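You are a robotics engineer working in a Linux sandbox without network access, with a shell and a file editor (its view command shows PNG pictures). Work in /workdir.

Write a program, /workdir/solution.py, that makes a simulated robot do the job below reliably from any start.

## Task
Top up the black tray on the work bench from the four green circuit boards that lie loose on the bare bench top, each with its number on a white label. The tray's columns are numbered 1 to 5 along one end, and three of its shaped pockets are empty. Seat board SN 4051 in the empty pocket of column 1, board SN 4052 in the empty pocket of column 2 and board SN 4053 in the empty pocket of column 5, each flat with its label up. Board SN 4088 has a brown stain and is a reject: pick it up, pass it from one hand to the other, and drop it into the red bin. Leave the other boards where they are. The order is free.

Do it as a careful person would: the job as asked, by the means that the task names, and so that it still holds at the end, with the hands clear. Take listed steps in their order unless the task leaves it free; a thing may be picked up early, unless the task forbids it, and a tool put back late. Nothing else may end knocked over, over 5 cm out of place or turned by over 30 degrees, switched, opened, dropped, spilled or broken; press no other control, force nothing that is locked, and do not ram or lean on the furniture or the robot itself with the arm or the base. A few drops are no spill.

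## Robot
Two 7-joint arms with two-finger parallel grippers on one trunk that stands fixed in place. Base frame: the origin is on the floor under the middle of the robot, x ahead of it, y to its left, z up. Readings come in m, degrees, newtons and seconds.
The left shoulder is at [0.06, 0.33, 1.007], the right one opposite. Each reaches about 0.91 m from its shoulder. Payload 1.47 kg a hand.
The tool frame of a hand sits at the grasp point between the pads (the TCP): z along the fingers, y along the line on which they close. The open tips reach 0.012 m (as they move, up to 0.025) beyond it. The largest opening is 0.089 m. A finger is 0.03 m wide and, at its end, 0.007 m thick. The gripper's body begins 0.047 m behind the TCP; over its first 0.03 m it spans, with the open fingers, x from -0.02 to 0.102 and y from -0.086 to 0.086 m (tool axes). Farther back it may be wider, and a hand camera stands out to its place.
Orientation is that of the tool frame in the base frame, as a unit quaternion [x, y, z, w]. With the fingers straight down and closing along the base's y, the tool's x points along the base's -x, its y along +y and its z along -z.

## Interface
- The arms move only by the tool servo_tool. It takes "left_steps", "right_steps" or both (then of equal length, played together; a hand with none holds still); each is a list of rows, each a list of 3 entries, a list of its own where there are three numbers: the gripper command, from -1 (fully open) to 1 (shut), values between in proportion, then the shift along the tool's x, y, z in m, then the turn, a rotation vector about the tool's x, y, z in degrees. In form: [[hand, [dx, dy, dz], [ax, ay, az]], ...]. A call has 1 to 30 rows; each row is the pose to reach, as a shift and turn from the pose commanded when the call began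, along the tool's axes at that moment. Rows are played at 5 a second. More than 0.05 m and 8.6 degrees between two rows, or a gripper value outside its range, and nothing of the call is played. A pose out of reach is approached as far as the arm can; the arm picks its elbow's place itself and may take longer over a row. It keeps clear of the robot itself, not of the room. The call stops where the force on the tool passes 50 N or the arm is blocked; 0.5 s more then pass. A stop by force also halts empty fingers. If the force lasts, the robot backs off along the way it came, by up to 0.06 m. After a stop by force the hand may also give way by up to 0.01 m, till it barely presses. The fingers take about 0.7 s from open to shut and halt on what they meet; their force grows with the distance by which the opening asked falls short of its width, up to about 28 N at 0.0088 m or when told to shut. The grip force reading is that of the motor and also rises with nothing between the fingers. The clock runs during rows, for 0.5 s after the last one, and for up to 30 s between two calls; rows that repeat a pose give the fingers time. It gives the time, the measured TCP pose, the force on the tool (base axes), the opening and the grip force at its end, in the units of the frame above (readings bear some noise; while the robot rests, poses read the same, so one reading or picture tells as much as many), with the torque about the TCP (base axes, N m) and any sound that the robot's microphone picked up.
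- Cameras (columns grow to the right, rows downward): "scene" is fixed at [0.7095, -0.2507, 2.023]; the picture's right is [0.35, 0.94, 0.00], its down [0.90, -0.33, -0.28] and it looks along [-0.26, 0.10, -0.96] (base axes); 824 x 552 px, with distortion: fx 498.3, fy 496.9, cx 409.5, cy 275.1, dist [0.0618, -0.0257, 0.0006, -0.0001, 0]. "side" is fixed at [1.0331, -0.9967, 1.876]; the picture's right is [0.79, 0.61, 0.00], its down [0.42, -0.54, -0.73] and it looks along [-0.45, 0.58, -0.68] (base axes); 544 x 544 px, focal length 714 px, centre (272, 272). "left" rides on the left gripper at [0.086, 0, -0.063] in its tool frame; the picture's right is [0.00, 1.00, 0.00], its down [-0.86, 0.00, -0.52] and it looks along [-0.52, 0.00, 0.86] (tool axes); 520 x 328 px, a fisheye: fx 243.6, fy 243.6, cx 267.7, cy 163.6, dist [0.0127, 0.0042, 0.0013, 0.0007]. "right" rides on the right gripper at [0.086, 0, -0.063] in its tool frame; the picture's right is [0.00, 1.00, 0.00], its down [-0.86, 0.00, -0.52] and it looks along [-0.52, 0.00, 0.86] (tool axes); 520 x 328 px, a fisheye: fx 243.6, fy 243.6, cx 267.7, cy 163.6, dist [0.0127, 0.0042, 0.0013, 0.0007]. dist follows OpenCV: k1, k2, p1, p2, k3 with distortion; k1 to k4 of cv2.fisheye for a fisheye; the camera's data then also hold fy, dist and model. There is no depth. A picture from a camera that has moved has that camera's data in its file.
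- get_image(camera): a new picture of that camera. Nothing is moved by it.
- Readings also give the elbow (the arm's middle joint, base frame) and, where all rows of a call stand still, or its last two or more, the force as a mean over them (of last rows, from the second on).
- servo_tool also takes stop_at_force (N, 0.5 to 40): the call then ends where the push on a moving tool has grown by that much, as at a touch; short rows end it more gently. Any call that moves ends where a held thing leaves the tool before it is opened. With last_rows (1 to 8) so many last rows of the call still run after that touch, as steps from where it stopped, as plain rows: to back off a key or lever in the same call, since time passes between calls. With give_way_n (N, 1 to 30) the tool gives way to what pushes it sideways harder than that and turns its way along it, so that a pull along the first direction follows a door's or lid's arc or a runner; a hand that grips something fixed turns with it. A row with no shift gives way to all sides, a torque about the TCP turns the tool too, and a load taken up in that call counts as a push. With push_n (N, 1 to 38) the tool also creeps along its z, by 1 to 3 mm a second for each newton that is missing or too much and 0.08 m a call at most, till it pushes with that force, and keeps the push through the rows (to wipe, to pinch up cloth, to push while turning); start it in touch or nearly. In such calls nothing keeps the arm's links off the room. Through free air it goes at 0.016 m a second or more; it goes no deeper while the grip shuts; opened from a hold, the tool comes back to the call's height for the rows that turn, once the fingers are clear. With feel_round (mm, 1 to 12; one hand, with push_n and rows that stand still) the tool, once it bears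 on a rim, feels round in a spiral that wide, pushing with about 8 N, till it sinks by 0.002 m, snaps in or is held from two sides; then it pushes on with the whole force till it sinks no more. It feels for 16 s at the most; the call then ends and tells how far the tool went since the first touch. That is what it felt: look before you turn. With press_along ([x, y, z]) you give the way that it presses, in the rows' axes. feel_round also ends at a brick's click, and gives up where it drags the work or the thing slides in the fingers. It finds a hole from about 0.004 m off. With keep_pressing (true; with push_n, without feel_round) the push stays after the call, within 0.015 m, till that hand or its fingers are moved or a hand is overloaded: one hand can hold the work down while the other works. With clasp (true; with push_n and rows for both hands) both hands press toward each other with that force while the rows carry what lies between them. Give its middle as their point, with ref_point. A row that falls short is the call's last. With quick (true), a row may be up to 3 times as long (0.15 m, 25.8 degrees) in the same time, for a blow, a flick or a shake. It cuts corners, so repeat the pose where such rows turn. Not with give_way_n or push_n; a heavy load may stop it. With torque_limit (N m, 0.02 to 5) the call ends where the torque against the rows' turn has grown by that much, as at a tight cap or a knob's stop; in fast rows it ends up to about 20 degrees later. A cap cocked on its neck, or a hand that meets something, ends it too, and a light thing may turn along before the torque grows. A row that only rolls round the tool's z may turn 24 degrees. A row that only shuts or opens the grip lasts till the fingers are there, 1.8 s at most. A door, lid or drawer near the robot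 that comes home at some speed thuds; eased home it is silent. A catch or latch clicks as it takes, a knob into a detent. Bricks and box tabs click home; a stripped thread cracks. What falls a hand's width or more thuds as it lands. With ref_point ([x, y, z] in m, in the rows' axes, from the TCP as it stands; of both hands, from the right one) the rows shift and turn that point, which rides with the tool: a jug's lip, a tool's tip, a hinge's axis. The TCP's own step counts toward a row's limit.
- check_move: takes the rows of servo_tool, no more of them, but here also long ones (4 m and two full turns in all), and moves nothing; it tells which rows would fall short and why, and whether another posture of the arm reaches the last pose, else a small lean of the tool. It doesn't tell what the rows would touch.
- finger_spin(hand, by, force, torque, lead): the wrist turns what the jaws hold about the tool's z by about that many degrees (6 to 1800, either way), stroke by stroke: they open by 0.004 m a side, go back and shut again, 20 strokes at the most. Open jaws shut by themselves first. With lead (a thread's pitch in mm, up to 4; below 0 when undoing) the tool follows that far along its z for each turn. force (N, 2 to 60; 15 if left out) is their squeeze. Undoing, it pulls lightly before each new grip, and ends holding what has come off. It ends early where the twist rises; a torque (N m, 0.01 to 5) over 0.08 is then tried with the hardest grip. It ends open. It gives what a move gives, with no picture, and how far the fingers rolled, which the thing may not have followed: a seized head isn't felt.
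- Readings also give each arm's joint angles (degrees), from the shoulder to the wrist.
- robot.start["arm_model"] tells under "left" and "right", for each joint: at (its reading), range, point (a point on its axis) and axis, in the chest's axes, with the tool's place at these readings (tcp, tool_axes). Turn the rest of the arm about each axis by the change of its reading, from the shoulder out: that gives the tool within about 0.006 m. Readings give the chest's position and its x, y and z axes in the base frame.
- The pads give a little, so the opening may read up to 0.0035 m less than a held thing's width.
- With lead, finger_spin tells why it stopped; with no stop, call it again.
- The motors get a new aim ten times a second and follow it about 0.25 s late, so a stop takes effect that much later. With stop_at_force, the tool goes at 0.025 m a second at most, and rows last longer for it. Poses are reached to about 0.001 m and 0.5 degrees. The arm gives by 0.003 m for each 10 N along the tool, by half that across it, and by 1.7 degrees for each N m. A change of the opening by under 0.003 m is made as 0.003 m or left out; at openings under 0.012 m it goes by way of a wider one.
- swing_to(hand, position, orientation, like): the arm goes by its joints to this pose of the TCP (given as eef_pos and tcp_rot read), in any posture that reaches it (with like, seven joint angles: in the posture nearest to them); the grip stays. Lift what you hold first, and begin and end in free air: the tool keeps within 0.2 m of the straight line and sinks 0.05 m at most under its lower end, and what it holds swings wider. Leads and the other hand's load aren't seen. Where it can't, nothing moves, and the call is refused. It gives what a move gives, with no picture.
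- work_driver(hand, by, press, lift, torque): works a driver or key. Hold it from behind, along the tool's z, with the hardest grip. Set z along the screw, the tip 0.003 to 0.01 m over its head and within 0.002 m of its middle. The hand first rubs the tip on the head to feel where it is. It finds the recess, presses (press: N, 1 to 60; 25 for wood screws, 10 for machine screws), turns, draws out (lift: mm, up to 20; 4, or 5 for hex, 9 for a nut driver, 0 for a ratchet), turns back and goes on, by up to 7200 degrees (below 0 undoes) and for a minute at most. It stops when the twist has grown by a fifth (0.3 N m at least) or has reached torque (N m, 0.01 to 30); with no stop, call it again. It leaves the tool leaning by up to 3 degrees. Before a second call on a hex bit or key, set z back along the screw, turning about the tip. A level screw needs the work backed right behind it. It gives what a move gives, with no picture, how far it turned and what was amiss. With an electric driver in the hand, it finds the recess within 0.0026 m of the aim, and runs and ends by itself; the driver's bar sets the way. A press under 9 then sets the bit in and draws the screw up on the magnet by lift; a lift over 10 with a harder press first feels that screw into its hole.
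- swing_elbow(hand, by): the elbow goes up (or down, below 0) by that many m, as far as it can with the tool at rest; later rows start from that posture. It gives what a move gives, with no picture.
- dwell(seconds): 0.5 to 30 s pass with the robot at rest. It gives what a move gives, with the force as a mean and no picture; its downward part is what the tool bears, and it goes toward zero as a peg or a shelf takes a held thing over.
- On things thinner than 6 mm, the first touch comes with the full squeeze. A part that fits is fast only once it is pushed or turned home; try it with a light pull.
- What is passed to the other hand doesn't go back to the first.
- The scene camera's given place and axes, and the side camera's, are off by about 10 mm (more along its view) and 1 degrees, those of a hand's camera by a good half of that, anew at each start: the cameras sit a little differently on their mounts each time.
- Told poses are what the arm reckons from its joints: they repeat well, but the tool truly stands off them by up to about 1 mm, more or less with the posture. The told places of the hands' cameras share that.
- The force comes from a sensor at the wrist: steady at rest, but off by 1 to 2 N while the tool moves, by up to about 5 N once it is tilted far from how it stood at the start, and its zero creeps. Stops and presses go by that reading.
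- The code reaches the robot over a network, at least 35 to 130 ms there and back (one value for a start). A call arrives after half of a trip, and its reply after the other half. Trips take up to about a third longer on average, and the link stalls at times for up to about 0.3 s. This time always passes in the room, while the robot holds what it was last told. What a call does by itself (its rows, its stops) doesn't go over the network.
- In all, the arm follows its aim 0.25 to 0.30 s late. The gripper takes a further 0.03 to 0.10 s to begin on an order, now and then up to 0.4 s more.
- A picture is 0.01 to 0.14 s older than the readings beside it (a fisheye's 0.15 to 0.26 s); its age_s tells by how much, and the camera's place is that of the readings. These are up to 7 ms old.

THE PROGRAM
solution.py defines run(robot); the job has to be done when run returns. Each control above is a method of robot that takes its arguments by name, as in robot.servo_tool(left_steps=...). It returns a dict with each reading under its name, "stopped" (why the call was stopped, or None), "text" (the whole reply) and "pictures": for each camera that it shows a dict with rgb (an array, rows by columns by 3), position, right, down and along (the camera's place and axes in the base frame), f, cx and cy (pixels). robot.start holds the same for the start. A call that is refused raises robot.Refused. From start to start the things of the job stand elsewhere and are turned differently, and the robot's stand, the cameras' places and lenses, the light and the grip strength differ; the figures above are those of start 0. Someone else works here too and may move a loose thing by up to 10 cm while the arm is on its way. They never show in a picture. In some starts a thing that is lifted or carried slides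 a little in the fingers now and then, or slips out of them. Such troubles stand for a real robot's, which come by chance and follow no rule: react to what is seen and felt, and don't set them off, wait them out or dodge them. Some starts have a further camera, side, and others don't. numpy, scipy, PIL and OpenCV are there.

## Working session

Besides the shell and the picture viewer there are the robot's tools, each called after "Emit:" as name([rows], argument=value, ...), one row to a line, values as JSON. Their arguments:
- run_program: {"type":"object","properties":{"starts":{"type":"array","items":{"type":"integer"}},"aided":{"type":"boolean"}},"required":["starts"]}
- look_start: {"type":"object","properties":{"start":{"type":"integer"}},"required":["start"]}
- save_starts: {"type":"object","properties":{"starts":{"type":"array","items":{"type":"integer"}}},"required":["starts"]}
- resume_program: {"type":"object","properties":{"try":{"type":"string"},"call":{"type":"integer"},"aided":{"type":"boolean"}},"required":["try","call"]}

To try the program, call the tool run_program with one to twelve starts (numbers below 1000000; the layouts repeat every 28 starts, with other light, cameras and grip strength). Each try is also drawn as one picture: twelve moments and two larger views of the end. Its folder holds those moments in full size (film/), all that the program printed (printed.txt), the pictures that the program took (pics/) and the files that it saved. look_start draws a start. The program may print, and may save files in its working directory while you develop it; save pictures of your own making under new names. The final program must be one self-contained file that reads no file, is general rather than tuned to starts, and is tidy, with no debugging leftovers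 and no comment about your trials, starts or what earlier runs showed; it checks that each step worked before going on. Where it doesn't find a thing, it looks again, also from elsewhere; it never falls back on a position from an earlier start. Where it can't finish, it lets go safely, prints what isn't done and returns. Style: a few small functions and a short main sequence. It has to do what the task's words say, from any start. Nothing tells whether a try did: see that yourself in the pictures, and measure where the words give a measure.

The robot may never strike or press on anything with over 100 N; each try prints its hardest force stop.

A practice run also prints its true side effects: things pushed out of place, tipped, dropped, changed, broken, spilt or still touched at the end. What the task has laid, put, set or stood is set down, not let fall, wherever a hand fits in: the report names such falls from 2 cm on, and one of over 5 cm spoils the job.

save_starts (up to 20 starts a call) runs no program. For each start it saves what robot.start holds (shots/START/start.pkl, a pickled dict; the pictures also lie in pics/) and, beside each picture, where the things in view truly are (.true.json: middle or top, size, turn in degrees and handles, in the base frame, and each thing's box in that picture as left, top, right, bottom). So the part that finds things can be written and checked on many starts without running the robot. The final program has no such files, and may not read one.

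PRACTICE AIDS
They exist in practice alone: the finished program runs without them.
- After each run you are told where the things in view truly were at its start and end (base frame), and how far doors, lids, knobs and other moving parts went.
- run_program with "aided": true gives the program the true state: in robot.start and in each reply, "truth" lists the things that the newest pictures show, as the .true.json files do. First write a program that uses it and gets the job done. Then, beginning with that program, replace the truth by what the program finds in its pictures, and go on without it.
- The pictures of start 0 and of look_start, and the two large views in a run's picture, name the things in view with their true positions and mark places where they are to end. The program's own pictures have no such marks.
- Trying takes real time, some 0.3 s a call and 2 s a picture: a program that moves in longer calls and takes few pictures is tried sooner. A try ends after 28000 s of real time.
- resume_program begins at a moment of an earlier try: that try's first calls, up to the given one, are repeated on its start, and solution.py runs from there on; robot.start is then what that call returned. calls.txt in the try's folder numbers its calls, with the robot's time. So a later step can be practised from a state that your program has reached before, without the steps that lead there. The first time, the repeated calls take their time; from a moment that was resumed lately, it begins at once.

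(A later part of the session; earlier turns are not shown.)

Emit:
run_program(starts=[335,336,337,338,339,340,341,342,343,344,345,346])

```text
start 335: the program did not end by itself; ended at 23 s after 11 calls; force stops 0; side effects: none; picture: runs/028_start335/film.png
truly, at the start (base frame, m): circuit board middle [0.471, 0.398, 0.887], turned 115.0 degrees; rework bin middle [0.495, -0.458, 0.91], turned -177.0 degrees; circuit board middle [0.623, 0.242, 0.887], turned 161.0 degrees; station tray pocket B1 top [0.66, -0.017, 0.911], turned -90.0 degrees; circuit board middle [0.488, 0.27, 0.887], turned 15.0 degrees; station tray pocket B2 top [0.66, -0.091, 0.911], turned -90.0 degrees; circuit board middle [0.83, -0.504, 0.887], turned -104.0 degrees; station tray pocket A5 top [0.548, -0.311, 0.911], turned -90.0 degrees; circuit board middle [0.548, -0.017, 0.918], turned -90.0 degrees; circuit board middle [0.548, -0.09, 0.918], turned -91.0 degrees; circuit board middle [0.548, -0.237, 0.918], turned -90.0 degrees; circuit board middle [0.548, -0.164, 0.918], turned -91.0 degrees; circuit board middle [0.66, -0.237, 0.918], turned -90.0 degrees; tester power switch middle [0.747, 0.21, 0.966], turned to 0.0 degrees (shut 0.0, open 90.0); circuit board middle [0.66, -0.165, 0.918], turned -90.0 degrees; circuit board middle [0.66, -0.311, 0.918], turned -89.0 degrees
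truly, at the end (base frame, m): circuit board middle [0.471, 0.398, 0.887], turned 115.0 degrees; rework bin middle [0.495, -0.458, 0.91], turned -177.0 degrees; circuit board middle [0.623, 0.242, 0.887], turned 161.0 degrees; station tray pocket B1 top [0.66, -0.017, 0.911], turned -90.0 degrees; circuit board middle [0.488, 0.27, 0.887], turned 15.0 degrees; station tray pocket B2 top [0.66, -0.091, 0.911], turned -90.0 degrees; circuit board middle [0.83, -0.504, 0.887], turned -104.0 degrees; station tray pocket A5 top [0.548, -0.311, 0.911], turned -90.0 degrees
truly, parts that move: tester power switch turns from 0 (shut) to 90 (open) degrees: 0 at the start, 0 to 0 on the way, 0 at the end; green start button slides from 0 (shut) to 4 (open) mm: -0 at the start, -0 to -0 on the way, -0 at the end; white near button slides from 0 (shut) to 4 (open) mm: -0 at the start, -0 to -0 on the way, -0 at the end; black far button slides from 0 (shut) to 4 (open) mm: -0 at the start, -0 to -0 on the way, -0 at the end; red stop button slides from 0 (shut) to 7 (open) mm: 0 at the start, 0 to 0 on the way, 0 at the end

start 336: the program crashed; ended at 122 s after 59 calls; force stops 0; side effects: cart board c3 is still touched; picture: runs/028_start336/film.png
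truly, at the start (base frame, m): circuit board middle [0.469, 0.354, 0.887], turned 158.0 degrees; rework bin middle [0.46, -0.452, 0.91], turned -180.0 degrees; circuit board middle [0.533, 0.225, 0.887], turned -175.0 degrees; station tray pocket B1 top [0.61, -0.005, 0.911], turned -90.0 degrees; circuit board middle [0.43, 0.122, 0.887], turned 83.0 degrees; station tray pocket B2 top [0.61, -0.078, 0.911], turned -90.0 degrees; circuit board middle [0.742, -0.493, 0.887], turned -159.0 degrees; station tray pocket A5 top [0.498, -0.299, 0.911], turned -90.0 degrees; circuit board middle [0.498, -0.152, 0.918], turned -91.0 degrees; circuit board middle [0.498, -0.225, 0.918], turned -90.0 degrees; circuit board middle [0.498, -0.004, 0.918], turned -90.0 degrees; circuit board middle [0.498, -0.078, 0.918], turned -91.0 degrees; circuit board middle [0.61, -0.153, 0.918], turned -90.0 degrees; circuit board middle [0.61, -0.225, 0.918], turned -90.0 degrees; circuit board middle [0.611, -0.298, 0.918], turned -89.0 degrees; tester power switch middle [0.697, 0.21, 0.966], turned to 0.0 degrees (shut 0.0, open 90.0)
truly, at the end (base frame, m): circuit board middle [0.469, 0.354, 0.887], turned 158.0 degrees; rework bin middle [0.46, -0.452, 0.91], turned -180.0 degrees; circuit board middle [0.533, 0.225, 0.887], turned -175.0 degrees; station tray pocket B1 top [0.61, -0.005, 0.911], turned -90.0 degrees; circuit board middle [0.432, 0.19, 0.887], turned 91.0 degrees; station tray pocket B2 top [0.61, -0.078, 0.911], turned -90.0 degrees; circuit board middle [0.744, -0.496, 0.914], turned -160.0 degrees; station tray pocket A5 top [0.498, -0.299, 0.911], turned -90.0 degrees; drive switch middle [0.545, -0.585, 0.909], turned to 0.0 degrees (shut 0.0, open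 90.0); circuit board middle [0.722, -0.298, 0.918], turned -89.0 degrees; circuit board middle [0.834, -0.299, 0.918], turned -91.0 degrees; clamp switch middle [0.545, -0.66, 0.909], turned to 0.0 degrees (shut 0.0, open 90.0); circuit board middle [0.611, -0.298, 0.918], turned -89.0 degrees; nylon spacer block middle [1.01, -0.71, 0.93], turned -180.0 degrees; circuit board middle [0.722, -0.225, 0.918], turned -90.0 degrees; circuit board middle [0.834, -0.226, 0.918], turned -90.0 degrees
truly, parts that move: tester power switch turns from 0 (shut) to 90 (open) degrees: 0 at the start, 0 to 0 on the way, 0 at the end; green start button slides from 0 (shut) to 4 (open) mm: -0 at the start, -0 to -0 on the way, -0 at the end; white near button slides from 0 (shut) to 4 (open) mm: -0 at the start, -0 to -0 on the way, -0 at the end; black far button slides from 0 (shut) to 4 (open) mm: -0 at the start, -0 to -0 on the way, -0 at the end; drive switch turns from 0 (shut) to 90 (open) degrees: 0 at the start, 0 to 0 on the way, 0 at the end; clamp switch turns from 0 (shut) to 90 (open) degrees: 0 at the start, 0 to 0 on the way, 0 at the end; red stop button slides from 0 (shut) to 7 (open) mm: 0 at the start, 0 to 0 on the way, 0 at the end
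Setback: the board is not where it was expected
Traceback (most recent call last):
  File "solution.py", line 1351, in run
    try: _run(_Robot(robot))
         ~~~~^^^^^^^^^^^^^^^
  File "solution.py", line 1262, in run
    if job.todo and not job.attempt(job.step):
                        ~~~~~~~~~~~^^^^^^^^^^
  File "solution.py", line 1251, in attempt
    action()
    ~~~~~~^^
  File "solution.py", line 1346, in _s
    _step(self)
    ~~~~~^^^^^^
  File "solution.py", line 1232, in step
    self.handle(board)
    ~~~~~~~~~~~^^^^^^^
  File "solution.py", line 1214, in handle
    self.pick(plan)
    ~~~~~~~~~^^^^^^
  File "solution.py", line 1294, in inner
    out = old(*a, **k)
  File "solution.py", line 1095, in pick
    arm.check_hold()
    ~~~~~~~~~~~~~~^^
  File "solution.py", line 1341, in _h
    old = self.held; v = _hold(self); ev('hold change', _six(inv(old) @ self.held), 'share', round(match_board(v, self.tool @ self.held)[1], 2)); return v
                         ~~~~~^^^^^^
  File "solution.py", line 289, in check_hold
    self.held = inv(self.tool) @ fit_board(view, [self.tool @ droop @ self.held for droop in droops], least)
                                 ~~~~~~~~~^^^^^^^^^^^^^^^^^^^^^^^^^^^^^^^^^^^^^^^^^^^^^^^^^^^^^^^^^^^^^^^^^^
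  File "solution.py", line 1295, in inner
    if after: after(out, *a, **k)
              ~~~~~^^^^^^^^^^^^^^
TypeError: <lambda>() takes 3 positional arguments but 4 were given

start 337: the program crashed; ended at 133 s after 61 calls; force stops 0; side effects: cart board c1 is still touched; picture: runs/028_start337/film.png
truly, at the start (base frame, m): circuit board middle [0.404, 0.585, 0.887], turned -14.0 degrees; rework bin middle [0.443, -0.363, 0.91], turned 91.0 degrees; circuit board middle [0.585, 0.224, 0.887], turned -157.0 degrees; station tray pocket B1 top [0.631, 0.087, 0.911], turned -90.0 degrees; circuit board middle [0.615, 0.356, 0.887], turned -34.0 degrees; station tray pocket B2 top [0.631, 0.013, 0.911], turned -90.0 degrees; circuit board middle [0.74, -0.466, 0.887], turned -95.0 degrees; station tray pocket A5 top [0.519, -0.207, 0.911], turned -90.0 degrees; circuit board middle [0.519, -0.133, 0.918], turned -90.0 degrees; circuit board middle [0.519, 0.087, 0.918], turned -90.0 degrees; circuit board middle [0.519, -0.06, 0.918], turned -91.0 degrees; circuit board middle [0.519, 0.014, 0.918], turned -91.0 degrees; circuit board middle [0.631, -0.133, 0.918], turned -90.0 degrees; circuit board middle [0.631, -0.207, 0.918], turned -89.0 degrees; circuit board middle [0.631, -0.061, 0.918], turned -90.0 degrees; tester power switch middle [0.697, 0.26, 0.966], turned to 0.0 degrees (shut 0.0, open 90.0)
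truly, at the end (base frame, m): circuit board middle [0.404, 0.585, 0.887], turned -14.0 degrees; rework bin middle [0.443, -0.363, 0.91], turned 91.0 degrees; circuit board middle [0.555, 0.253, 0.915], turned -156.0 degrees; station tray pocket B1 top [0.631, 0.087, 0.911], turned -90.0 degrees; circuit board middle [0.615, 0.356, 0.887], turned -34.0 degrees; station tray pocket B2 top [0.631, 0.013, 0.911], turned -90.0 degrees; circuit board middle [0.74, -0.466, 0.887], turned -95.0 degrees; station tray pocket A5 top [0.519, -0.207, 0.911], turned -90.0 degrees; tester power switch middle [0.697, 0.26, 0.966], turned to 0.0 degrees (shut 0.0, open 90.0); circuit board middle [0.519, 0.087, 0.918], turned -90.0 degrees; circuit board middle [0.519, 0.014, 0.918], turned -91.0 degrees; circuit board middle [0.743, 0.087, 0.918], turned -90.0 degrees; green start button middle [0.695, 0.44, 0.961], slid to -0.0 (shut 0.0, open 0.004); circuit board middle [0.744, 0.013, 0.918], turned -90.0 degrees; circuit board middle [0.519, -0.06, 0.918], turned -91.0 degrees; circuit board middle [0.631, -0.061, 0.918], turned -90.0 degrees
truly, parts that move: tester power switch turns from 0 (shut) to 90 (open) degrees: 0 at the start, 0 to 0 on the way, 0 at the end; green start button slides from 0 (shut) to 4 (open) mm: -0 at the start, -0 to -0 on the way, -0 at the end; white near button slides from 0 (shut) to 4 (open) mm: -0 at the start, -0 to -0 on the way, -0 at the end; black far button slides from 0 (shut) to 4 (open) mm: -0 at the start, -0 to -0 on the way, -0 at the end; drive switch turns from 0 (shut) to 90 (open) degrees: 0 at the start, 0 to 0 on the way, 0 at the end; clamp switch turns from 0 (shut) to 90 (open) degrees: 0 at the start, 0 to 0 on the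 way, 0 at the end; red stop button slides from 0 (shut) to 7 (open) mm: 0 at the start, 0 to 0 on the way, 0 at the end
Traceback (most recent call last):
  File "solution.py", line 1351, in run
    try: _run(_Robot(robot))
         ~~~~^^^^^^^^^^^^^^^
  File "solution.py", line 1262, in run
    if job.todo and not job.attempt(job.step):
                        ~~~~~~~~~~~^^^^^^^^^^
  File "solution.py", line 1251, in attempt
    action()
    ~~~~~~^^
  File "solution.py", line 1346, in _s
    _step(self)
    ~~~~~^^^^^^
  File "solution.py", line 1232, in step
    self.handle(board)
    ~~~~~~~~~~~^^^^^^^
  File "solution.py", line 1214, in handle
    self.pick(plan)
    ~~~~~~~~~^^^^^^
  File "solution.py", line 1294, in inner
    out = old(*a, **k)
  File "solution.py", line 1095, in pick
    arm.check_hold()
    ~~~~~~~~~~~~~~^^
  File "solution.py", line 1341, in _h
    old = self.held; v = _hold(self); ev('hold change', _six(inv(old) @ self.held), 'share', round(match_board(v, self.tool @ self.held)[1], 2)); return v
                         ~~~~~^^^^^^
  File "solution.py", line 289, in check_hold
    self.held = inv(self.tool) @ fit_board(view, [self.tool @ droop @ self.held for droop in droops], least)
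                                 ~~~~~~~~~^^^^^^^^^^^^^^^^^^^^^^^^^^^^^^^^^^^^^^^^^^^^^^^^^^^^^^^^^^^^^^^^^^
  File "solution.py", line 1295, in inner
    if after: after(out, *a, **k)
              ~~~~~^^^^^^^^^^^^^^
TypeError: <lambda>() takes 3 positional arguments but 4 were given

start 338: the program crashed; ended at 89 s after 40 calls; force stops 0; side effects: cart board c1 is still touched; picture: runs/028_start338/film.png
truly, at the start (base frame, m): circuit board middle [0.585, 0.378, 0.887], turned 35.0 degrees; rework bin middle [0.46, -0.395, 0.91], turned -180.0 degrees; circuit board middle [0.564, 0.246, 0.887], turned 156.0 degrees; station tray pocket B1 top [0.61, 0.052, 0.911], turned -90.0 degrees; circuit board middle [0.429, 0.388, 0.887], turned -29.0 degrees; station tray pocket B2 top [0.61, -0.021, 0.911], turned -90.0 degrees; circuit board middle [0.792, -0.492, 0.887], turned 144.0 degrees; station tray pocket A5 top [0.498, -0.242, 0.911], turned -90.0 degrees; circuit board middle [0.498, -0.168, 0.918], turned -90.0 degrees; circuit board middle [0.498, 0.053, 0.918], turned -90.0 degrees; circuit board middle [0.498, -0.095, 0.918], turned -91.0 degrees; circuit board middle [0.498, -0.021, 0.918], turned -91.0 degrees; circuit board middle [0.61, -0.168, 0.918], turned -90.0 degrees; circuit board middle [0.611, -0.241, 0.918], turned -89.0 degrees; circuit board middle [0.61, -0.096, 0.918], turned -90.0 degrees; tester power switch middle [0.697, 0.26, 0.966], turned to 0.0 degrees (shut 0.0, open 90.0)
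truly, at the end (base frame, m): circuit board middle [0.585, 0.378, 0.887], turned 35.0 degrees; rework bin middle [0.46, -0.395, 0.91], turned -180.0 degrees; circuit board middle [0.564, 0.246, 0.915], turned 156.0 degrees; station tray pocket B1 top [0.61, 0.052, 0.911], turned -90.0 degrees; circuit board middle [0.429, 0.388, 0.887], turned -29.0 degrees; station tray pocket B2 top [0.61, -0.021, 0.911], turned -90.0 degrees; circuit board middle [0.792, -0.492, 0.887], turned 144.0 degrees; station tray pocket A5 top [0.498, -0.242, 0.911], turned -90.0 degrees; tester power switch middle [0.697, 0.26, 0.966], turned to 0.0 degrees (shut 0.0, open 90.0); circuit board middle [0.498, 0.053, 0.918], turned -90.0 degrees; circuit board middle [0.722, 0.052, 0.918], turned -90.0 degrees; circuit board middle [0.498, -0.021, 0.918], turned -91.0 degrees; green start button middle [0.695, 0.44, 0.961], slid to -0.0 (shut 0.0, open 0.004); circuit board middle [0.723, -0.022, 0.918], turned -90.0 degrees; circuit board middle [0.498, -0.095, 0.918], turned -91.0 degrees; circuit board middle [0.61, -0.096, 0.918], turned -90.0 degrees
truly, parts that move: tester power switch turns from 0 (shut) to 90 (open) degrees: 0 at the start, 0 to 0 on the way, 0 at the end; green start button slides from 0 (shut) to 4 (open) mm: -0 at the start, -0 to -0 on the way, -0 at the end; white near button slides from 0 (shut) to 4 (open) mm: -0 at the start, -0 to -0 on the way, -0 at the end; black far button slides from 0 (shut) to 4 (open) mm: -0 at the start, -0 to -0 on the way, -0 at the end; drive switch turns from 0 (shut) to 90 (open) degrees: 0 at the start, 0 to 0 on the way, 0 at the end; clamp switch turns from 0 (shut) to 90 (open) degrees: 0 at the start, 0 to 0 on the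 way, 0 at the end; red stop button slides from 0 (shut) to 7 (open) mm: 0 at the start, 0 to 0 on the way, 0 at the end
Traceback (most recent call last):
  File "solution.py", line 1351, in run
    try: _run(_Robot(robot))
         ~~~~^^^^^^^^^^^^^^^
  File "solution.py", line 1262, in run
    if job.todo and not job.attempt(job.step):
                        ~~~~~~~~~~~^^^^^^^^^^
  File "solution.py", line 1251, in attempt
    action()
    ~~~~~~^^
  File "solution.py", line 1346, in _s
    _step(self)
    ~~~~~^^^^^^
  File "solution.py", line 1232, in step
    self.handle(board)
    ~~~~~~~~~~~^^^^^^^
  File "solution.py", line 1214, in handle
    self.pick(plan)
    ~~~~~~~~~^^^^^^
  File "solution.py", line 1294, in inner
    out = old(*a, **k)
  File "solution.py", line 1095, in pick
    arm.check_hold()
    ~~~~~~~~~~~~~~^^
  File "solution.py", line 1341, in _h
    old = self.held; v = _hold(self); ev('hold change', _six(inv(old) @ self.held), 'share', round(match_board(v, self.tool @ self.held)[1], 2)); return v
                         ~~~~~^^^^^^
  File "solution.py", line 289, in check_hold
    self.held = inv(self.tool) @ fit_board(view, [self.tool @ droop @ self.held for droop in droops], least)
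                                 ~~~~~~~~~^^^^^^^^^^^^^^^^^^^^^^^^^^^^^^^^^^^^^^^^^^^^^^^^^^^^^^^^^^^^^^^^^^
  File "solution.py", line 1295, in inner
    if after: after(out, *a, **k)
              ~~~~~^^^^^^^^^^^^^^
TypeError: <lambda>() takes 3 positional arguments but 4 were given

start 339: the program crashed; ended at 131 s after 65 calls; force stops 0; side effects: cart board c2 is still touched; picture: runs/028_start339/film.png
truly, at the start (base frame, m): circuit board middle [0.486, 0.56, 0.887], turned 73.0 degrees; rework bin middle [0.46, -0.402, 0.91], turned -122.0 degrees; circuit board middle [0.577, 0.366, 0.887], turned 98.0 degrees; station tray pocket B1 top [0.61, 0.082, 0.911], turned -90.0 degrees; circuit board middle [0.586, 0.23, 0.887], turned -129.0 degrees; station tray pocket B2 top [0.61, 0.009, 0.911], turned -90.0 degrees; circuit board middle [0.669, -0.43, 0.887], turned 5.0 degrees; station tray pocket A5 top [0.498, -0.212, 0.911], turned -90.0 degrees; circuit board middle [0.498, -0.138, 0.918], turned -90.0 degrees; circuit board middle [0.498, -0.065, 0.918], turned -91.0 degrees; circuit board middle [0.498, 0.083, 0.918], turned -90.0 degrees; circuit board middle [0.498, 0.009, 0.918], turned -91.0 degrees; circuit board middle [0.61, -0.138, 0.918], turned -90.0 degrees; circuit board middle [0.611, -0.211, 0.918], turned -89.0 degrees; circuit board middle [0.61, -0.066, 0.918], turned -90.0 degrees; station tray middle [0.66, -0.065, 0.917], turned -90.0 degrees
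truly, at the end (base frame, m): circuit board middle [0.486, 0.56, 0.887], turned 73.0 degrees; rework bin middle [0.46, -0.402, 0.91], turned -122.0 degrees; circuit board middle [0.577, 0.366, 0.887], turned 98.0 degrees; station tray pocket B1 top [0.61, 0.082, 0.911], turned -90.0 degrees; circuit board middle [0.544, 0.231, 0.915], turned -128.0 degrees; station tray pocket B2 top [0.61, 0.009, 0.911], turned -90.0 degrees; circuit board middle [0.669, -0.43, 0.887], turned 5.0 degrees; station tray pocket A5 top [0.498, -0.212, 0.911], turned -90.0 degrees; tester power switch middle [0.697, 0.21, 0.966], turned to 0.0 degrees (shut 0.0, open 90.0); circuit board middle [0.498, 0.083, 0.918], turned -90.0 degrees; circuit board middle [0.722, 0.082, 0.918], turned -90.0 degrees; green start button middle [0.695, 0.39, 0.961], slid to -0.0 (shut 0.0, open 0.004); circuit board middle [0.498, 0.009, 0.918], turned -91.0 degrees; circuit board middle [0.723, 0.008, 0.918], turned -90.0 degrees; circuit board middle [0.61, -0.066, 0.918], turned -90.0 degrees; circuit board middle [0.498, -0.065, 0.918], turned -91.0 degrees
truly, parts that move: green start button slides from 0 (shut) to 4 (open) mm: -0 at the start, -0 to -0 on the way, -0 at the end; white near button slides from 0 (shut) to 4 (open) mm: -0 at the start, -0 to -0 on the way, -0 at the end; black far button slides from 0 (shut) to 4 (open) mm: -0 at the start, -0 to -0 on the way, -0 at the end; drive switch turns from 0 (shut) to 90 (open) degrees: 0 at the start, 0 to 0 on the way, 0 at the end; clamp switch turns from 0 (shut) to 90 (open) degrees: 0 at the start, 0 to 0 on the way, 0 at the end; red stop button slides from 0 (shut) to 7 (open) mm: 0 at the start, 0 to 0 on the way, 0 at the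 end; tester power switch turns from 0 (shut) to 90 (open) degrees: 0 at the start, 0 to 0 on the way, 0 at the end
Traceback (most recent call last):
  File "solution.py", line 1351, in run
    try: _run(_Robot(robot))
         ~~~~^^^^^^^^^^^^^^^
  File "solution.py", line 1262, in run
    if job.todo and not job.attempt(job.step):
                        ~~~~~~~~~~~^^^^^^^^^^
  File "solution.py", line 1251, in attempt
    action()
    ~~~~~~^^
  File "solution.py", line 1346, in _s
    _step(self)
    ~~~~~^^^^^^
  File "solution.py", line 1232, in step
    self.handle(board)
    ~~~~~~~~~~~^^^^^^^
  File "solution.py", line 1214, in handle
    self.pick(plan)
    ~~~~~~~~~^^^^^^
  File "solution.py", line 1294, in inner
    out = old(*a, **k)
  File "solution.py", line 1095, in pick
    arm.check_hold()
    ~~~~~~~~~~~~~~^^
  File "solution.py", line 1341, in _h
    old = self.held; v = _hold(self); ev('hold change', _six(inv(old) @ self.held), 'share', round(match_board(v, self.tool @ self.held)[1], 2)); return v
                         ~~~~~^^^^^^
  File "solution.py", line 289, in check_hold
    self.held = inv(self.tool) @ fit_board(view, [self.tool @ droop @ self.held for droop in droops], least)
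                                 ~~~~~~~~~^^^^^^^^^^^^^^^^^^^^^^^^^^^^^^^^^^^^^^^^^^^^^^^^^^^^^^^^^^^^^^^^^^
  File "solution.py", line 1295, in inner
    if after: after(out, *a, **k)
              ~~~~~^^^^^^^^^^^^^^
TypeError: <lambda>() takes 3 positional arguments but 4 were given

start 340: the program crashed; ended at 71 s after 34 calls; force stops 0; side effects: cart board c3 is still touched; picture: runs/028_start340/film.png
truly, at the start (base frame, m): circuit board middle [0.59, 0.502, 0.887], turned 115.0 degrees; rework bin middle [0.51, -0.407, 0.91], turned 180.0 degrees; circuit board middle [0.618, 0.39, 0.887], turned -75.0 degrees; station tray pocket B1 top [0.66, 0.04, 0.911], turned -90.0 degrees; circuit board middle [0.569, 0.179, 0.887], turned -52.0 degrees; station tray pocket B2 top [0.66, -0.034, 0.911], turned -90.0 degrees; circuit board middle [0.704, -0.391, 0.887], turned 24.0 degrees; station tray pocket A5 top [0.548, -0.254, 0.911], turned -90.0 degrees; circuit board middle [0.548, 0.04, 0.918], turned -90.0 degrees; circuit board middle [0.548, -0.107, 0.918], turned -91.0 degrees; circuit board middle [0.548, -0.18, 0.918], turned -90.0 degrees; circuit board middle [0.548, -0.033, 0.918], turned -91.0 degrees; circuit board middle [0.66, -0.108, 0.918], turned -90.0 degrees; circuit board middle [0.66, -0.18, 0.918], turned -90.0 degrees; circuit board middle [0.66, -0.254, 0.918], turned -89.0 degrees; tester power switch middle [0.747, 0.26, 0.966], turned to 0.0 degrees (shut 0.0, open 90.0)
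truly, at the end (base frame, m): circuit board middle [0.59, 0.502, 0.887], turned 115.0 degrees; rework bin middle [0.51, -0.407, 0.91], turned 180.0 degrees; circuit board middle [0.618, 0.39, 0.887], turned -75.0 degrees; station tray pocket B1 top [0.66, 0.04, 0.911], turned -90.0 degrees; circuit board middle [0.569, 0.179, 0.887], turned -52.0 degrees; station tray pocket B2 top [0.66, -0.034, 0.911], turned -90.0 degrees; circuit board middle [0.704, -0.391, 0.914], turned 24.0 degrees; station tray pocket A5 top [0.548, -0.254, 0.911], turned -90.0 degrees; circuit board middle [0.66, -0.254, 0.918], turned -89.0 degrees; circuit board middle [0.772, -0.254, 0.918], turned -89.0 degrees; circuit board middle [0.66, -0.18, 0.918], turned -90.0 degrees; drive switch middle [0.595, -0.535, 0.909], turned to 0.0 degrees (shut 0.0, open 90.0); circuit board middle [0.772, -0.181, 0.918], turned -90.0 degrees; circuit board middle [0.548, -0.18, 0.918], turned -90.0 degrees; circuit board middle [0.884, -0.254, 0.918], turned -91.0 degrees; white near button middle [0.494, -0.53, 0.904], slid to -0.0 (shut 0.0, open 0.004)
truly, parts that move: tester power switch turns from 0 (shut) to 90 (open) degrees: 0 at the start, 0 to 0 on the way, 0 at the end; green start button slides from 0 (shut) to 4 (open) mm: -0 at the start, -0 to -0 on the way, -0 at the end; white near button slides from 0 (shut) to 4 (open) mm: -0 at the start, -0 to -0 on the way, -0 at the end; black far button slides from 0 (shut) to 4 (open) mm: -0 at the start, -0 to -0 on the way, -0 at the end; drive switch turns from 0 (shut) to 90 (open) degrees: 0 at the start, 0 to 0 on the way, 0 at the end; clamp switch turns from 0 (shut) to 90 (open) degrees: 0 at the start, 0 to 0 on the way, 0 at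 the end; red stop button slides from 0 (shut) to 7 (open) mm: 0 at the start, 0 to 0 on the way, 0 at the end
Traceback (most recent call last):
  File "solution.py", line 1351, in run
    try: _run(_Robot(robot))
         ~~~~^^^^^^^^^^^^^^^
  File "solution.py", line 1262, in run
    if job.todo and not job.attempt(job.step):
                        ~~~~~~~~~~~^^^^^^^^^^
  File "solution.py", line 1251, in attempt
    action()
    ~~~~~~^^
  File "solution.py", line 1346, in _s
    _step(self)
    ~~~~~^^^^^^
  File "solution.py", line 1232, in step
    self.handle(board)
    ~~~~~~~~~~~^^^^^^^
  File "solution.py", line 1214, in handle
    self.pick(plan)
    ~~~~~~~~~^^^^^^
  File "solution.py", line 1294, in inner
    out = old(*a, **k)
  File "solution.py", line 1095, in pick
    arm.check_hold()
    ~~~~~~~~~~~~~~^^
  File "solution.py", line 1341, in _h
    old = self.held; v = _hold(self); ev('hold change', _six(inv(old) @ self.held), 'share', round(match_board(v, self.tool @ self.held)[1], 2)); return v
                         ~~~~~^^^^^^
  File "solution.py", line 289, in check_hold
    self.held = inv(self.tool) @ fit_board(view, [self.tool @ droop @ self.held for droop in droops], least)
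                                 ~~~~~~~~~^^^^^^^^^^^^^^^^^^^^^^^^^^^^^^^^^^^^^^^^^^^^^^^^^^^^^^^^^^^^^^^^^^
  File "solution.py", line 1295, in inner
    if after: after(out, *a, **k)
              ~~~~~^^^^^^^^^^^^^^
TypeError: <lambda>() takes 3 positional arguments but 4 were given

start 341: the program crashed; ended at 81 s after 36 calls; force stops 0; side effects: cart board c3 is still touched; picture: runs/028_start341/film.png
truly, at the start (base frame, m): circuit board middle [0.44, 0.235, 0.887], turned -170.0 degrees; rework bin middle [0.39, -0.448, 0.91], turned 14.0 degrees; circuit board middle [0.47, 0.356, 0.887], turned 84.0 degrees; station tray pocket B1 top [0.565, -0.003, 0.911], turned -89.0 degrees; circuit board middle [0.548, 0.167, 0.887], turned -49.0 degrees; station tray pocket B2 top [0.566, -0.076, 0.911], turned -89.0 degrees; circuit board middle [0.708, -0.459, 0.887], turned 35.0 degrees; station tray pocket A5 top [0.458, -0.298, 0.911], turned -89.0 degrees; circuit board middle [0.453, -0.003, 0.918], turned -89.0 degrees; circuit board middle [0.454, -0.15, 0.918], turned -90.0 degrees; circuit board middle [0.456, -0.224, 0.918], turned -89.0 degrees; circuit board middle [0.453, -0.077, 0.918], turned -90.0 degrees; tester power switch middle [0.647, 0.21, 0.966], turned to 0.0 degrees (shut 0.0, open 90.0); circuit board middle [0.567, -0.15, 0.918], turned -89.0 degrees; circuit board middle [0.568, -0.222, 0.918], turned -89.0 degrees; circuit board middle [0.569, -0.296, 0.918], turned -89.0 degrees
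truly, at the end (base frame, m): circuit board middle [0.44, 0.235, 0.887], turned -170.0 degrees; rework bin middle [0.39, -0.448, 0.91], turned 14.0 degrees; circuit board middle [0.47, 0.356, 0.887], turned 84.0 degrees; station tray pocket B1 top [0.565, -0.003, 0.911], turned -89.0 degrees; circuit board middle [0.548, 0.167, 0.887], turned -49.0 degrees; station tray pocket B2 top [0.566, -0.076, 0.911], turned -89.0 degrees; circuit board middle [0.708, -0.46, 0.915], turned 35.0 degrees; station tray pocket A5 top [0.458, -0.298, 0.911], turned -89.0 degrees; circuit board middle [0.68, -0.294, 0.918], turned -89.0 degrees; circuit board middle [0.569, -0.296, 0.918], turned -89.0 degrees; circuit board middle [0.792, -0.293, 0.918], turned -90.0 degrees; circuit board middle [0.68, -0.221, 0.918], turned -89.0 degrees; drive switch middle [0.495, -0.585, 0.909], turned to 0.0 degrees (shut 0.0, open 90.0); circuit board middle [0.568, -0.222, 0.918], turned -89.0 degrees; circuit board middle [0.792, -0.22, 0.918], turned -89.0 degrees; clamp switch middle [0.495, -0.66, 0.909], turned to 0.0 degrees (shut 0.0, open 90.0)
truly, parts that move: tester power switch turns from 0 (shut) to 90 (open) degrees: 0 at the start, 0 to 0 on the way, 0 at the end; green start button slides from 0 (shut) to 4 (open) mm: -0 at the start, -0 to -0 on the way, -0 at the end; white near button slides from 0 (shut) to 4 (open) mm: -0 at the start, -0 to -0 on the way, -0 at the end; black far button slides from 0 (shut) to 4 (open) mm: -0 at the start, -0 to -0 on the way, -0 at the end; red stop button slides from 0 (shut) to 7 (open) mm: 0 at the start, 0 to 0 on the way, 0 at the end; drive switch turns from 0 (shut) to 90 (open) degrees: 0 at the start, 0 to 0 on the way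, 0 at the end; clamp switch turns from 0 (shut) to 90 (open) degrees: 0 at the start, 0 to 0 on the way, 0 at the end
Traceback (most recent call last):
  File "solution.py", line 1351, in run
    try: _run(_Robot(robot))
         ~~~~^^^^^^^^^^^^^^^
  File "solution.py", line 1262, in run
    if job.todo and not job.attempt(job.step):
                        ~~~~~~~~~~~^^^^^^^^^^
  File "solution.py", line 1251, in attempt
    action()
    ~~~~~~^^
  File "solution.py", line 1346, in _s
    _step(self)
    ~~~~~^^^^^^
  File "solution.py", line 1232, in step
    self.handle(board)
    ~~~~~~~~~~~^^^^^^^
  File "solution.py", line 1214, in handle
    self.pick(plan)
    ~~~~~~~~~^^^^^^
  File "solution.py", line 1294, in inner
    out = old(*a, **k)
  File "solution.py", line 1095, in pick
    arm.check_hold()
    ~~~~~~~~~~~~~~^^
  File "solution.py", line 1341, in _h
    old = self.held; v = _hold(self); ev('hold change', _six(inv(old) @ self.held), 'share', round(match_board(v, self.tool @ self.held)[1], 2)); return v
                         ~~~~~^^^^^^
  File "solution.py", line 289, in check_hold
    self.held = inv(self.tool) @ fit_board(view, [self.tool @ droop @ self.held for droop in droops], least)
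                                 ~~~~~~~~~^^^^^^^^^^^^^^^^^^^^^^^^^^^^^^^^^^^^^^^^^^^^^^^^^^^^^^^^^^^^^^^^^^
  File "solution.py", line 1295, in inner
    if after: after(out, *a, **k)
              ~~~~~^^^^^^^^^^^^^^
TypeError: <lambda>() takes 3 positional arguments but 4 were given

start 342: the program crashed; ended at 88 s after 40 calls; force stops 0; side effects: rework board is still touched; picture: runs/028_start342/film.png
truly, at the start (base frame, m): circuit board middle [0.44, 0.111, 0.887], turned 11.0 degrees; rework bin middle [0.46, -0.485, 0.91], turned 180.0 degrees; circuit board middle [0.536, 0.264, 0.887], turned -96.0 degrees; station tray pocket B1 top [0.61, -0.038, 0.911], turned -90.0 degrees; circuit board middle [0.584, 0.164, 0.887], turned 138.0 degrees; station tray pocket B2 top [0.61, -0.112, 0.911], turned -90.0 degrees; circuit board middle [0.685, -0.571, 0.887], turned 167.0 degrees; station tray pocket A5 top [0.498, -0.332, 0.911], turned -90.0 degrees; circuit board middle [0.498, -0.038, 0.918], turned -90.0 degrees; circuit board middle [0.498, -0.111, 0.918], turned -91.0 degrees; circuit board middle [0.498, -0.185, 0.918], turned -91.0 degrees; circuit board middle [0.498, -0.258, 0.918], turned -90.0 degrees; circuit board middle [0.61, -0.186, 0.918], turned -90.0 degrees; circuit board middle [0.61, -0.258, 0.918], turned -90.0 degrees; circuit board middle [0.61, -0.332, 0.918], turned -89.0 degrees
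truly, at the end (base frame, m): circuit board middle [0.441, 0.111, 0.915], turned 10.0 degrees; rework bin middle [0.46, -0.485, 0.91], turned 180.0 degrees; circuit board middle [0.536, 0.264, 0.887], turned -96.0 degrees; station tray pocket B1 top [0.61, -0.038, 0.911], turned -90.0 degrees; circuit board middle [0.584, 0.164, 0.887], turned 138.0 degrees; station tray pocket B2 top [0.61, -0.112, 0.911], turned -90.0 degrees; circuit board middle [0.685, -0.571, 0.887], turned 167.0 degrees; station tray pocket A5 top [0.498, -0.332, 0.911], turned -90.0 degrees; circuit board middle [0.498, -0.038, 0.918], turned -90.0 degrees; circuit board middle [0.498, -0.111, 0.918], turned -91.0 degrees; tester power switch middle [0.697, 0.16, 0.966], turned to 0.0 degrees (shut 0.0, open 90.0); circuit board middle [0.498, -0.185, 0.918], turned -91.0 degrees; green start button middle [0.695, 0.34, 0.961], slid to -0.0 (shut 0.0, open 0.004); circuit board middle [0.722, -0.038, 0.918], turned -90.0 degrees; circuit board middle [0.61, -0.186, 0.918], turned -90.0 degrees; circuit board middle [0.723, -0.112, 0.918], turned -90.0 degrees
truly, parts that move: green start button slides from 0 (shut) to 4 (open) mm: -0 at the start, -0 to -0 on the way, -0 at the end; tester power switch turns from 0 (shut) to 90 (open) degrees: 0 at the start, 0 to 0 on the way, 0 at the end; white near button slides from 0 (shut) to 4 (open) mm: -0 at the start, -0 to -0 on the way, -0 at the end; black far button slides from 0 (shut) to 4 (open) mm: -0 at the start, -0 to -0 on the way, -0 at the end; red stop button slides from 0 (shut) to 7 (open) mm: 0 at the start, 0 to 0 on the way, 0 at the end; drive switch turns from 0 (shut) to 90 (open) degrees: 0 at the start, 0 to 0 on the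 way, 0 at the end; clamp switch turns from 0 (shut) to 90 (open) degrees: 0 at the start, 0 to 0 on the way, 0 at the end
Traceback (most recent call last):
  File "solution.py", line 1351, in run
    try: _run(_Robot(robot))
         ~~~~^^^^^^^^^^^^^^^
  File "solution.py", line 1262, in run
    if job.todo and not job.attempt(job.step):
                        ~~~~~~~~~~~^^^^^^^^^^
  File "solution.py", line 1251, in attempt
    action()
    ~~~~~~^^
  File "solution.py", line 1346, in _s
    _step(self)
    ~~~~~^^^^^^
  File "solution.py", line 1232, in step
    self.handle(board)
    ~~~~~~~~~~~^^^^^^^
  File "solution.py", line 1214, in handle
    self.pick(plan)
    ~~~~~~~~~^^^^^^
  File "solution.py", line 1294, in inner
    out = old(*a, **k)
  File "solution.py", line 1095, in pick
    arm.check_hold()
    ~~~~~~~~~~~~~~^^
  File "solution.py", line 1341, in _h
    old = self.held; v = _hold(self); ev('hold change', _six(inv(old) @ self.held), 'share', round(match_board(v, self.tool @ self.held)[1], 2)); return v
                         ~~~~~^^^^^^
  File "solution.py", line 289, in check_hold
    self.held = inv(self.tool) @ fit_board(view, [self.tool @ droop @ self.held for droop in droops], least)
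                                 ~~~~~~~~~^^^^^^^^^^^^^^^^^^^^^^^^^^^^^^^^^^^^^^^^^^^^^^^^^^^^^^^^^^^^^^^^^^
  File "solution.py", line 1295, in inner
    if after: after(out, *a, **k)
              ~~~~~^^^^^^^^^^^^^^
TypeError: <lambda>() takes 3 positional arguments but 4 were given

start 343: the program crashed; ended at 154 s after 74 calls; force stops 0; side effects: cart board c2 is still touched; picture: runs/028_start343/film.png
truly, at the start (base frame, m): circuit board middle [0.475, 0.517, 0.887], turned -107.0 degrees; rework bin middle [0.458, -0.477, 0.91], turned -179.0 degrees; circuit board middle [0.561, 0.343, 0.887], turned -131.0 degrees; station tray pocket B1 top [0.61, 0.04, 0.914], turned -90.0 degrees; circuit board middle [0.559, 0.199, 0.887], turned 120.0 degrees; station tray pocket B2 top [0.61, -0.034, 0.913], turned -90.0 degrees; circuit board middle [0.757, -0.424, 0.887], turned -164.0 degrees; station tray pocket A5 top [0.498, -0.254, 0.911], turned -90.0 degrees; circuit board middle [0.498, -0.18, 0.919], turned -90.0 degrees; circuit board middle [0.498, -0.107, 0.919], turned -91.0 degrees; circuit board middle [0.498, 0.04, 0.92], turned -90.0 degrees; circuit board middle [0.498, -0.034, 0.92], turned -91.0 degrees; circuit board middle [0.61, -0.18, 0.919], turned -90.0 degrees; circuit board middle [0.61, -0.254, 0.918], turned -89.0 degrees; circuit board middle [0.61, -0.108, 0.919], turned -90.0 degrees; tester power switch middle [0.697, 0.16, 0.966], turned to 0.0 degrees (shut 0.0, open 90.0)
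truly, at the end (base frame, m): circuit board middle [0.475, 0.517, 0.887], turned -107.0 degrees; rework bin middle [0.458, -0.477, 0.91], turned -179.0 degrees; circuit board middle [0.561, 0.343, 0.887], turned -131.0 degrees; station tray pocket B1 top [0.61, 0.04, 0.914], turned -90.0 degrees; circuit board middle [0.55, 0.199, 0.915], turned 116.0 degrees; station tray pocket B2 top [0.61, -0.034, 0.913], turned -90.0 degrees; circuit board middle [0.757, -0.424, 0.887], turned -164.0 degrees; station tray pocket A5 top [0.498, -0.254, 0.911], turned -90.0 degrees; circuit board middle [0.498, 0.04, 0.92], turned -90.0 degrees; tester power switch middle [0.697, 0.16, 0.966], turned to 0.0 degrees (shut 0.0, open 90.0); circuit board middle [0.498, -0.034, 0.92], turned -91.0 degrees; green start button middle [0.695, 0.34, 0.961], slid to -0.0 (shut 0.0, open 0.004); circuit board middle [0.722, 0.039, 0.92], turned -90.0 degrees; circuit board middle [0.498, -0.107, 0.919], turned -91.0 degrees; circuit board middle [0.723, -0.034, 0.92], turned -90.0 degrees; circuit board middle [0.61, -0.108, 0.919], turned -90.0 degrees
truly, parts that move: tester power switch turns from 0 (shut) to 90 (open) degrees: 0 at the start, 0 to 0 on the way, 0 at the end; white near button slides from 0 (shut) to 4 (open) mm: -0 at the start, -0 to -0 on the way, -0 at the end; black far button slides from 0 (shut) to 4 (open) mm: -0 at the start, -0 to -0 on the way, -0 at the end; red stop button slides from 0 (shut) to 7 (open) mm: 0 at the start, 0 to 0 on the way, 0 at the end; drive switch turns from 0 (shut) to 90 (open) degrees: 0 at the start, 0 to 0 on the way, 0 at the end; clamp switch turns from 0 (shut) to 90 (open) degrees: 0 at the start, 0 to 0 on the way, 0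 at the end; green start button slides from 0 (shut) to 4 (open) mm: -0 at the start, -0 to -0 on the way, -0 at the end
Setback: the board slipped out of the left hand
Traceback (most recent call last):
  File "solution.py", line 1351, in run
    try: _run(_Robot(robot))
         ~~~~^^^^^^^^^^^^^^^
  File "solution.py", line 1262, in run
    if job.todo and not job.attempt(job.step):
                        ~~~~~~~~~~~^^^^^^^^^^
  File "solution.py", line 1251, in attempt
    action()
    ~~~~~~^^
  File "solution.py", line 1346, in _s
    _step(self)
    ~~~~~^^^^^^
  File "solution.py", line 1232, in step
    self.handle(board)
    ~~~~~~~~~~~^^^^^^^
  File "solution.py", line 1214, in handle
    self.pick(plan)
    ~~~~~~~~~^^^^^^
  File "solution.py", line 1294, in inner
    out = old(*a, **k)
  File "solution.py", line 1095, in pick
    arm.check_hold()
    ~~~~~~~~~~~~~~^^
  File "solution.py", line 1341, in _h
    old = self.held; v = _hold(self); ev('hold change', _six(inv(old) @ self.held), 'share', round(match_board(v, self.tool @ self.held)[1], 2)); return v
                         ~~~~~^^^^^^
  File "solution.py", line 289, in check_hold
    self.held = inv(self.tool) @ fit_board(view, [self.tool @ droop @ self.held for droop in droops], least)
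                                 ~~~~~~~~~^^^^^^^^^^^^^^^^^^^^^^^^^^^^^^^^^^^^^^^^^^^^^^^^^^^^^^^^^^^^^^^^^^
  File "solution.py", line 1295, in inner
    if after: after(out, *a, **k)
              ~~~~~^^^^^^^^^^^^^^
TypeError: <lambda>() takes 3 positional arguments but 4 were given

start 344: the program crashed; ended at 85 s after 40 calls; force stops 0; side effects: cart board c1 is still touched; picture: runs/028_start344/film.png
truly, at the start (base frame, m): circuit board middle [0.515, 0.425, 0.887], turned 65.0 degrees; rework bin middle [0.6, -0.464, 0.91], turned 6.0 degrees; circuit board middle [0.608, 0.133, 0.887], turned 82.0 degrees; station tray pocket B1 top [0.61, 0.005, 0.911], turned -90.0 degrees; circuit board middle [0.556, 0.279, 0.887], turned -35.0 degrees; station tray pocket B2 top [0.61, -0.069, 0.911], turned -90.0 degrees; circuit board middle [0.796, -0.421, 0.887], turned -121.0 degrees; station tray pocket A5 top [0.498, -0.289, 0.911], turned -90.0 degrees; circuit board middle [0.498, -0.142, 0.918], turned -91.0 degrees; circuit board middle [0.498, -0.215, 0.918], turned -90.0 degrees; circuit board middle [0.498, 0.005, 0.918], turned -90.0 degrees; circuit board middle [0.498, -0.068, 0.918], turned -91.0 degrees; circuit board middle [0.61, -0.143, 0.918], turned -90.0 degrees; circuit board middle [0.61, -0.215, 0.918], turned -90.0 degrees; tester power switch middle [0.697, 0.21, 0.966], turned to 0.0 degrees (shut 0.0, open 90.0); circuit board middle [0.61, -0.289, 0.918], turned -89.0 degrees
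truly, at the end (base frame, m): circuit board middle [0.515, 0.425, 0.887], turned 65.0 degrees; rework bin middle [0.6, -0.464, 0.91], turned 6.0 degrees; circuit board middle [0.606, 0.133, 0.915], turned 82.0 degrees; station tray pocket B1 top [0.61, 0.005, 0.911], turned -90.0 degrees; circuit board middle [0.556, 0.279, 0.887], turned -35.0 degrees; station tray pocket B2 top [0.61, -0.069, 0.911], turned -90.0 degrees; circuit board middle [0.796, -0.421, 0.887], turned -121.0 degrees; station tray pocket A5 top [0.498, -0.289, 0.911], turned -90.0 degrees; circuit board middle [0.498, 0.005, 0.918], turned -90.0 degrees; tester power switch middle [0.697, 0.21, 0.966], turned to 0.0 degrees (shut 0.0, open 90.0); circuit board middle [0.722, 0.005, 0.918], turned -90.0 degrees; circuit board middle [0.498, -0.068, 0.918], turned -91.0 degrees; circuit board middle [0.723, -0.069, 0.918], turned -90.0 degrees; circuit board middle [0.61, -0.143, 0.918], turned -90.0 degrees; circuit board middle [0.498, -0.142, 0.918], turned -91.0 degrees; green start button middle [0.695, 0.39, 0.961], slid to -0.0 (shut 0.0, open 0.004)
truly, parts that move: tester power switch turns from 0 (shut) to 90 (open) degrees: 0 at the start, 0 to 0 on the way, 0 at the end; green start button slides from 0 (shut) to 4 (open) mm: -0 at the start, -0 to -0 on the way, -0 at the end; white near button slides from 0 (shut) to 4 (open) mm: -0 at the start, -0 to -0 on the way, -0 at the end; black far button slides from 0 (shut) to 4 (open) mm: -0 at the start, -0 to -0 on the way, -0 at the end; drive switch turns from 0 (shut) to 90 (open) degrees: 0 at the start, 0 to 0 on the way, 0 at the end; clamp switch turns from 0 (shut) to 90 (open) degrees: 0 at the start, 0 to 0 on the way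, 0 at the end; red stop button slides from 0 (shut) to 7 (open) mm: 0 at the start, 0 to 0 on the way, 0 at the end; test probes slides from 0 (shut) to 3 (open) mm: -0 at the start, -0 to -0 on the way, -0 at the end
Traceback (most recent call last):
  File "solution.py", line 1351, in run
    try: _run(_Robot(robot))
         ~~~~^^^^^^^^^^^^^^^
  File "solution.py", line 1262, in run
    if job.todo and not job.attempt(job.step):
                        ~~~~~~~~~~~^^^^^^^^^^
  File "solution.py", line 1251, in attempt
    action()
    ~~~~~~^^
  File "solution.py", line 1346, in _s
    _step(self)
    ~~~~~^^^^^^
  File "solution.py", line 1232, in step
    self.handle(board)
    ~~~~~~~~~~~^^^^^^^
  File "solution.py", line 1214, in handle
    self.pick(plan)
    ~~~~~~~~~^^^^^^
  File "solution.py", line 1294, in inner
    out = old(*a, **k)
  File "solution.py", line 1095, in pick
    arm.check_hold()
    ~~~~~~~~~~~~~~^^
  File "solution.py", line 1341, in _h
    old = self.held; v = _hold(self); ev('hold change', _six(inv(old) @ self.held), 'share', round(match_board(v, self.tool @ self.held)[1], 2)); return v
                         ~~~~~^^^^^^
  File "solution.py", line 289, in check_hold
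    self.held = inv(self.tool) @ fit_board(view, [self.tool @ droop @ self.held for droop in droops], least)
                                 ~~~~~~~~~^^^^^^^^^^^^^^^^^^^^^^^^^^^^^^^^^^^^^^^^^^^^^^^^^^^^^^^^^^^^^^^^^^
  File "solution.py", line 1295, in inner
    if after: after(out, *a, **k)
              ~~~~~^^^^^^^^^^^^^^
TypeError: <lambda>() takes 3 positional arguments but 4 were given

start 345: the program crashed; ended at 212 s after 109 calls; force stops 0; side effects: cart board c3 is still touched; picture: runs/028_start345/film.png
truly, at the start (base frame, m): circuit board middle [0.449, 0.451, 0.887], turned -103.0 degrees; rework bin middle [0.46, -0.454, 0.91], turned 180.0 degrees; circuit board middle [0.525, 0.303, 0.887], turned 65.0 degrees; station tray pocket B1 top [0.61, -0.007, 0.911], turned -90.0 degrees; circuit board middle [0.484, 0.138, 0.887], turned 42.0 degrees; station tray pocket B2 top [0.61, -0.081, 0.911], turned -90.0 degrees; circuit board middle [0.816, -0.48, 0.887], turned 123.0 degrees; station tray pocket A5 top [0.498, -0.301, 0.911], turned -90.0 degrees; circuit board middle [0.498, -0.227, 0.918], turned -90.0 degrees; circuit board middle [0.498, -0.154, 0.918], turned -91.0 degrees; circuit board middle [0.498, -0.08, 0.918], turned -91.0 degrees; circuit board middle [0.498, -0.007, 0.918], turned -90.0 degrees; circuit board middle [0.61, -0.227, 0.918], turned -90.0 degrees; circuit board middle [0.61, -0.155, 0.918], turned -90.0 degrees; circuit board middle [0.61, -0.301, 0.918], turned -89.0 degrees; tester power switch middle [0.697, 0.21, 0.966], turned to 0.0 degrees (shut 0.0, open 90.0)
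truly, at the end (base frame, m): circuit board middle [0.449, 0.451, 0.887], turned -103.0 degrees; rework bin middle [0.46, -0.454, 0.91], turned 180.0 degrees; circuit board middle [0.525, 0.303, 0.887], turned 65.0 degrees; station tray pocket B1 top [0.61, -0.007, 0.911], turned -90.0 degrees; circuit board middle [0.546, 0.195, 0.887], turned 30.0 degrees; station tray pocket B2 top [0.61, -0.081, 0.911], turned -90.0 degrees; circuit board middle [0.815, -0.481, 0.915], turned 122.0 degrees; station tray pocket A5 top [0.498, -0.301, 0.911], turned -90.0 degrees; circuit board middle [0.833, -0.301, 0.918], turned -91.0 degrees; circuit board middle [0.722, -0.301, 0.918], turned -89.0 degrees; drive switch middle [0.545, -0.585, 0.909], turned to 0.0 degrees (shut 0.0, open 90.0); circuit board middle [0.61, -0.301, 0.918], turned -89.0 degrees; clamp switch middle [0.545, -0.66, 0.909], turned to 0.0 degrees (shut 0.0, open 90.0); circuit board middle [0.834, -0.228, 0.918], turned -90.0 degrees; circuit board middle [0.722, -0.228, 0.918], turned -90.0 degrees; nylon spacer block middle [1.01, -0.71, 0.93], turned 180.0 degrees
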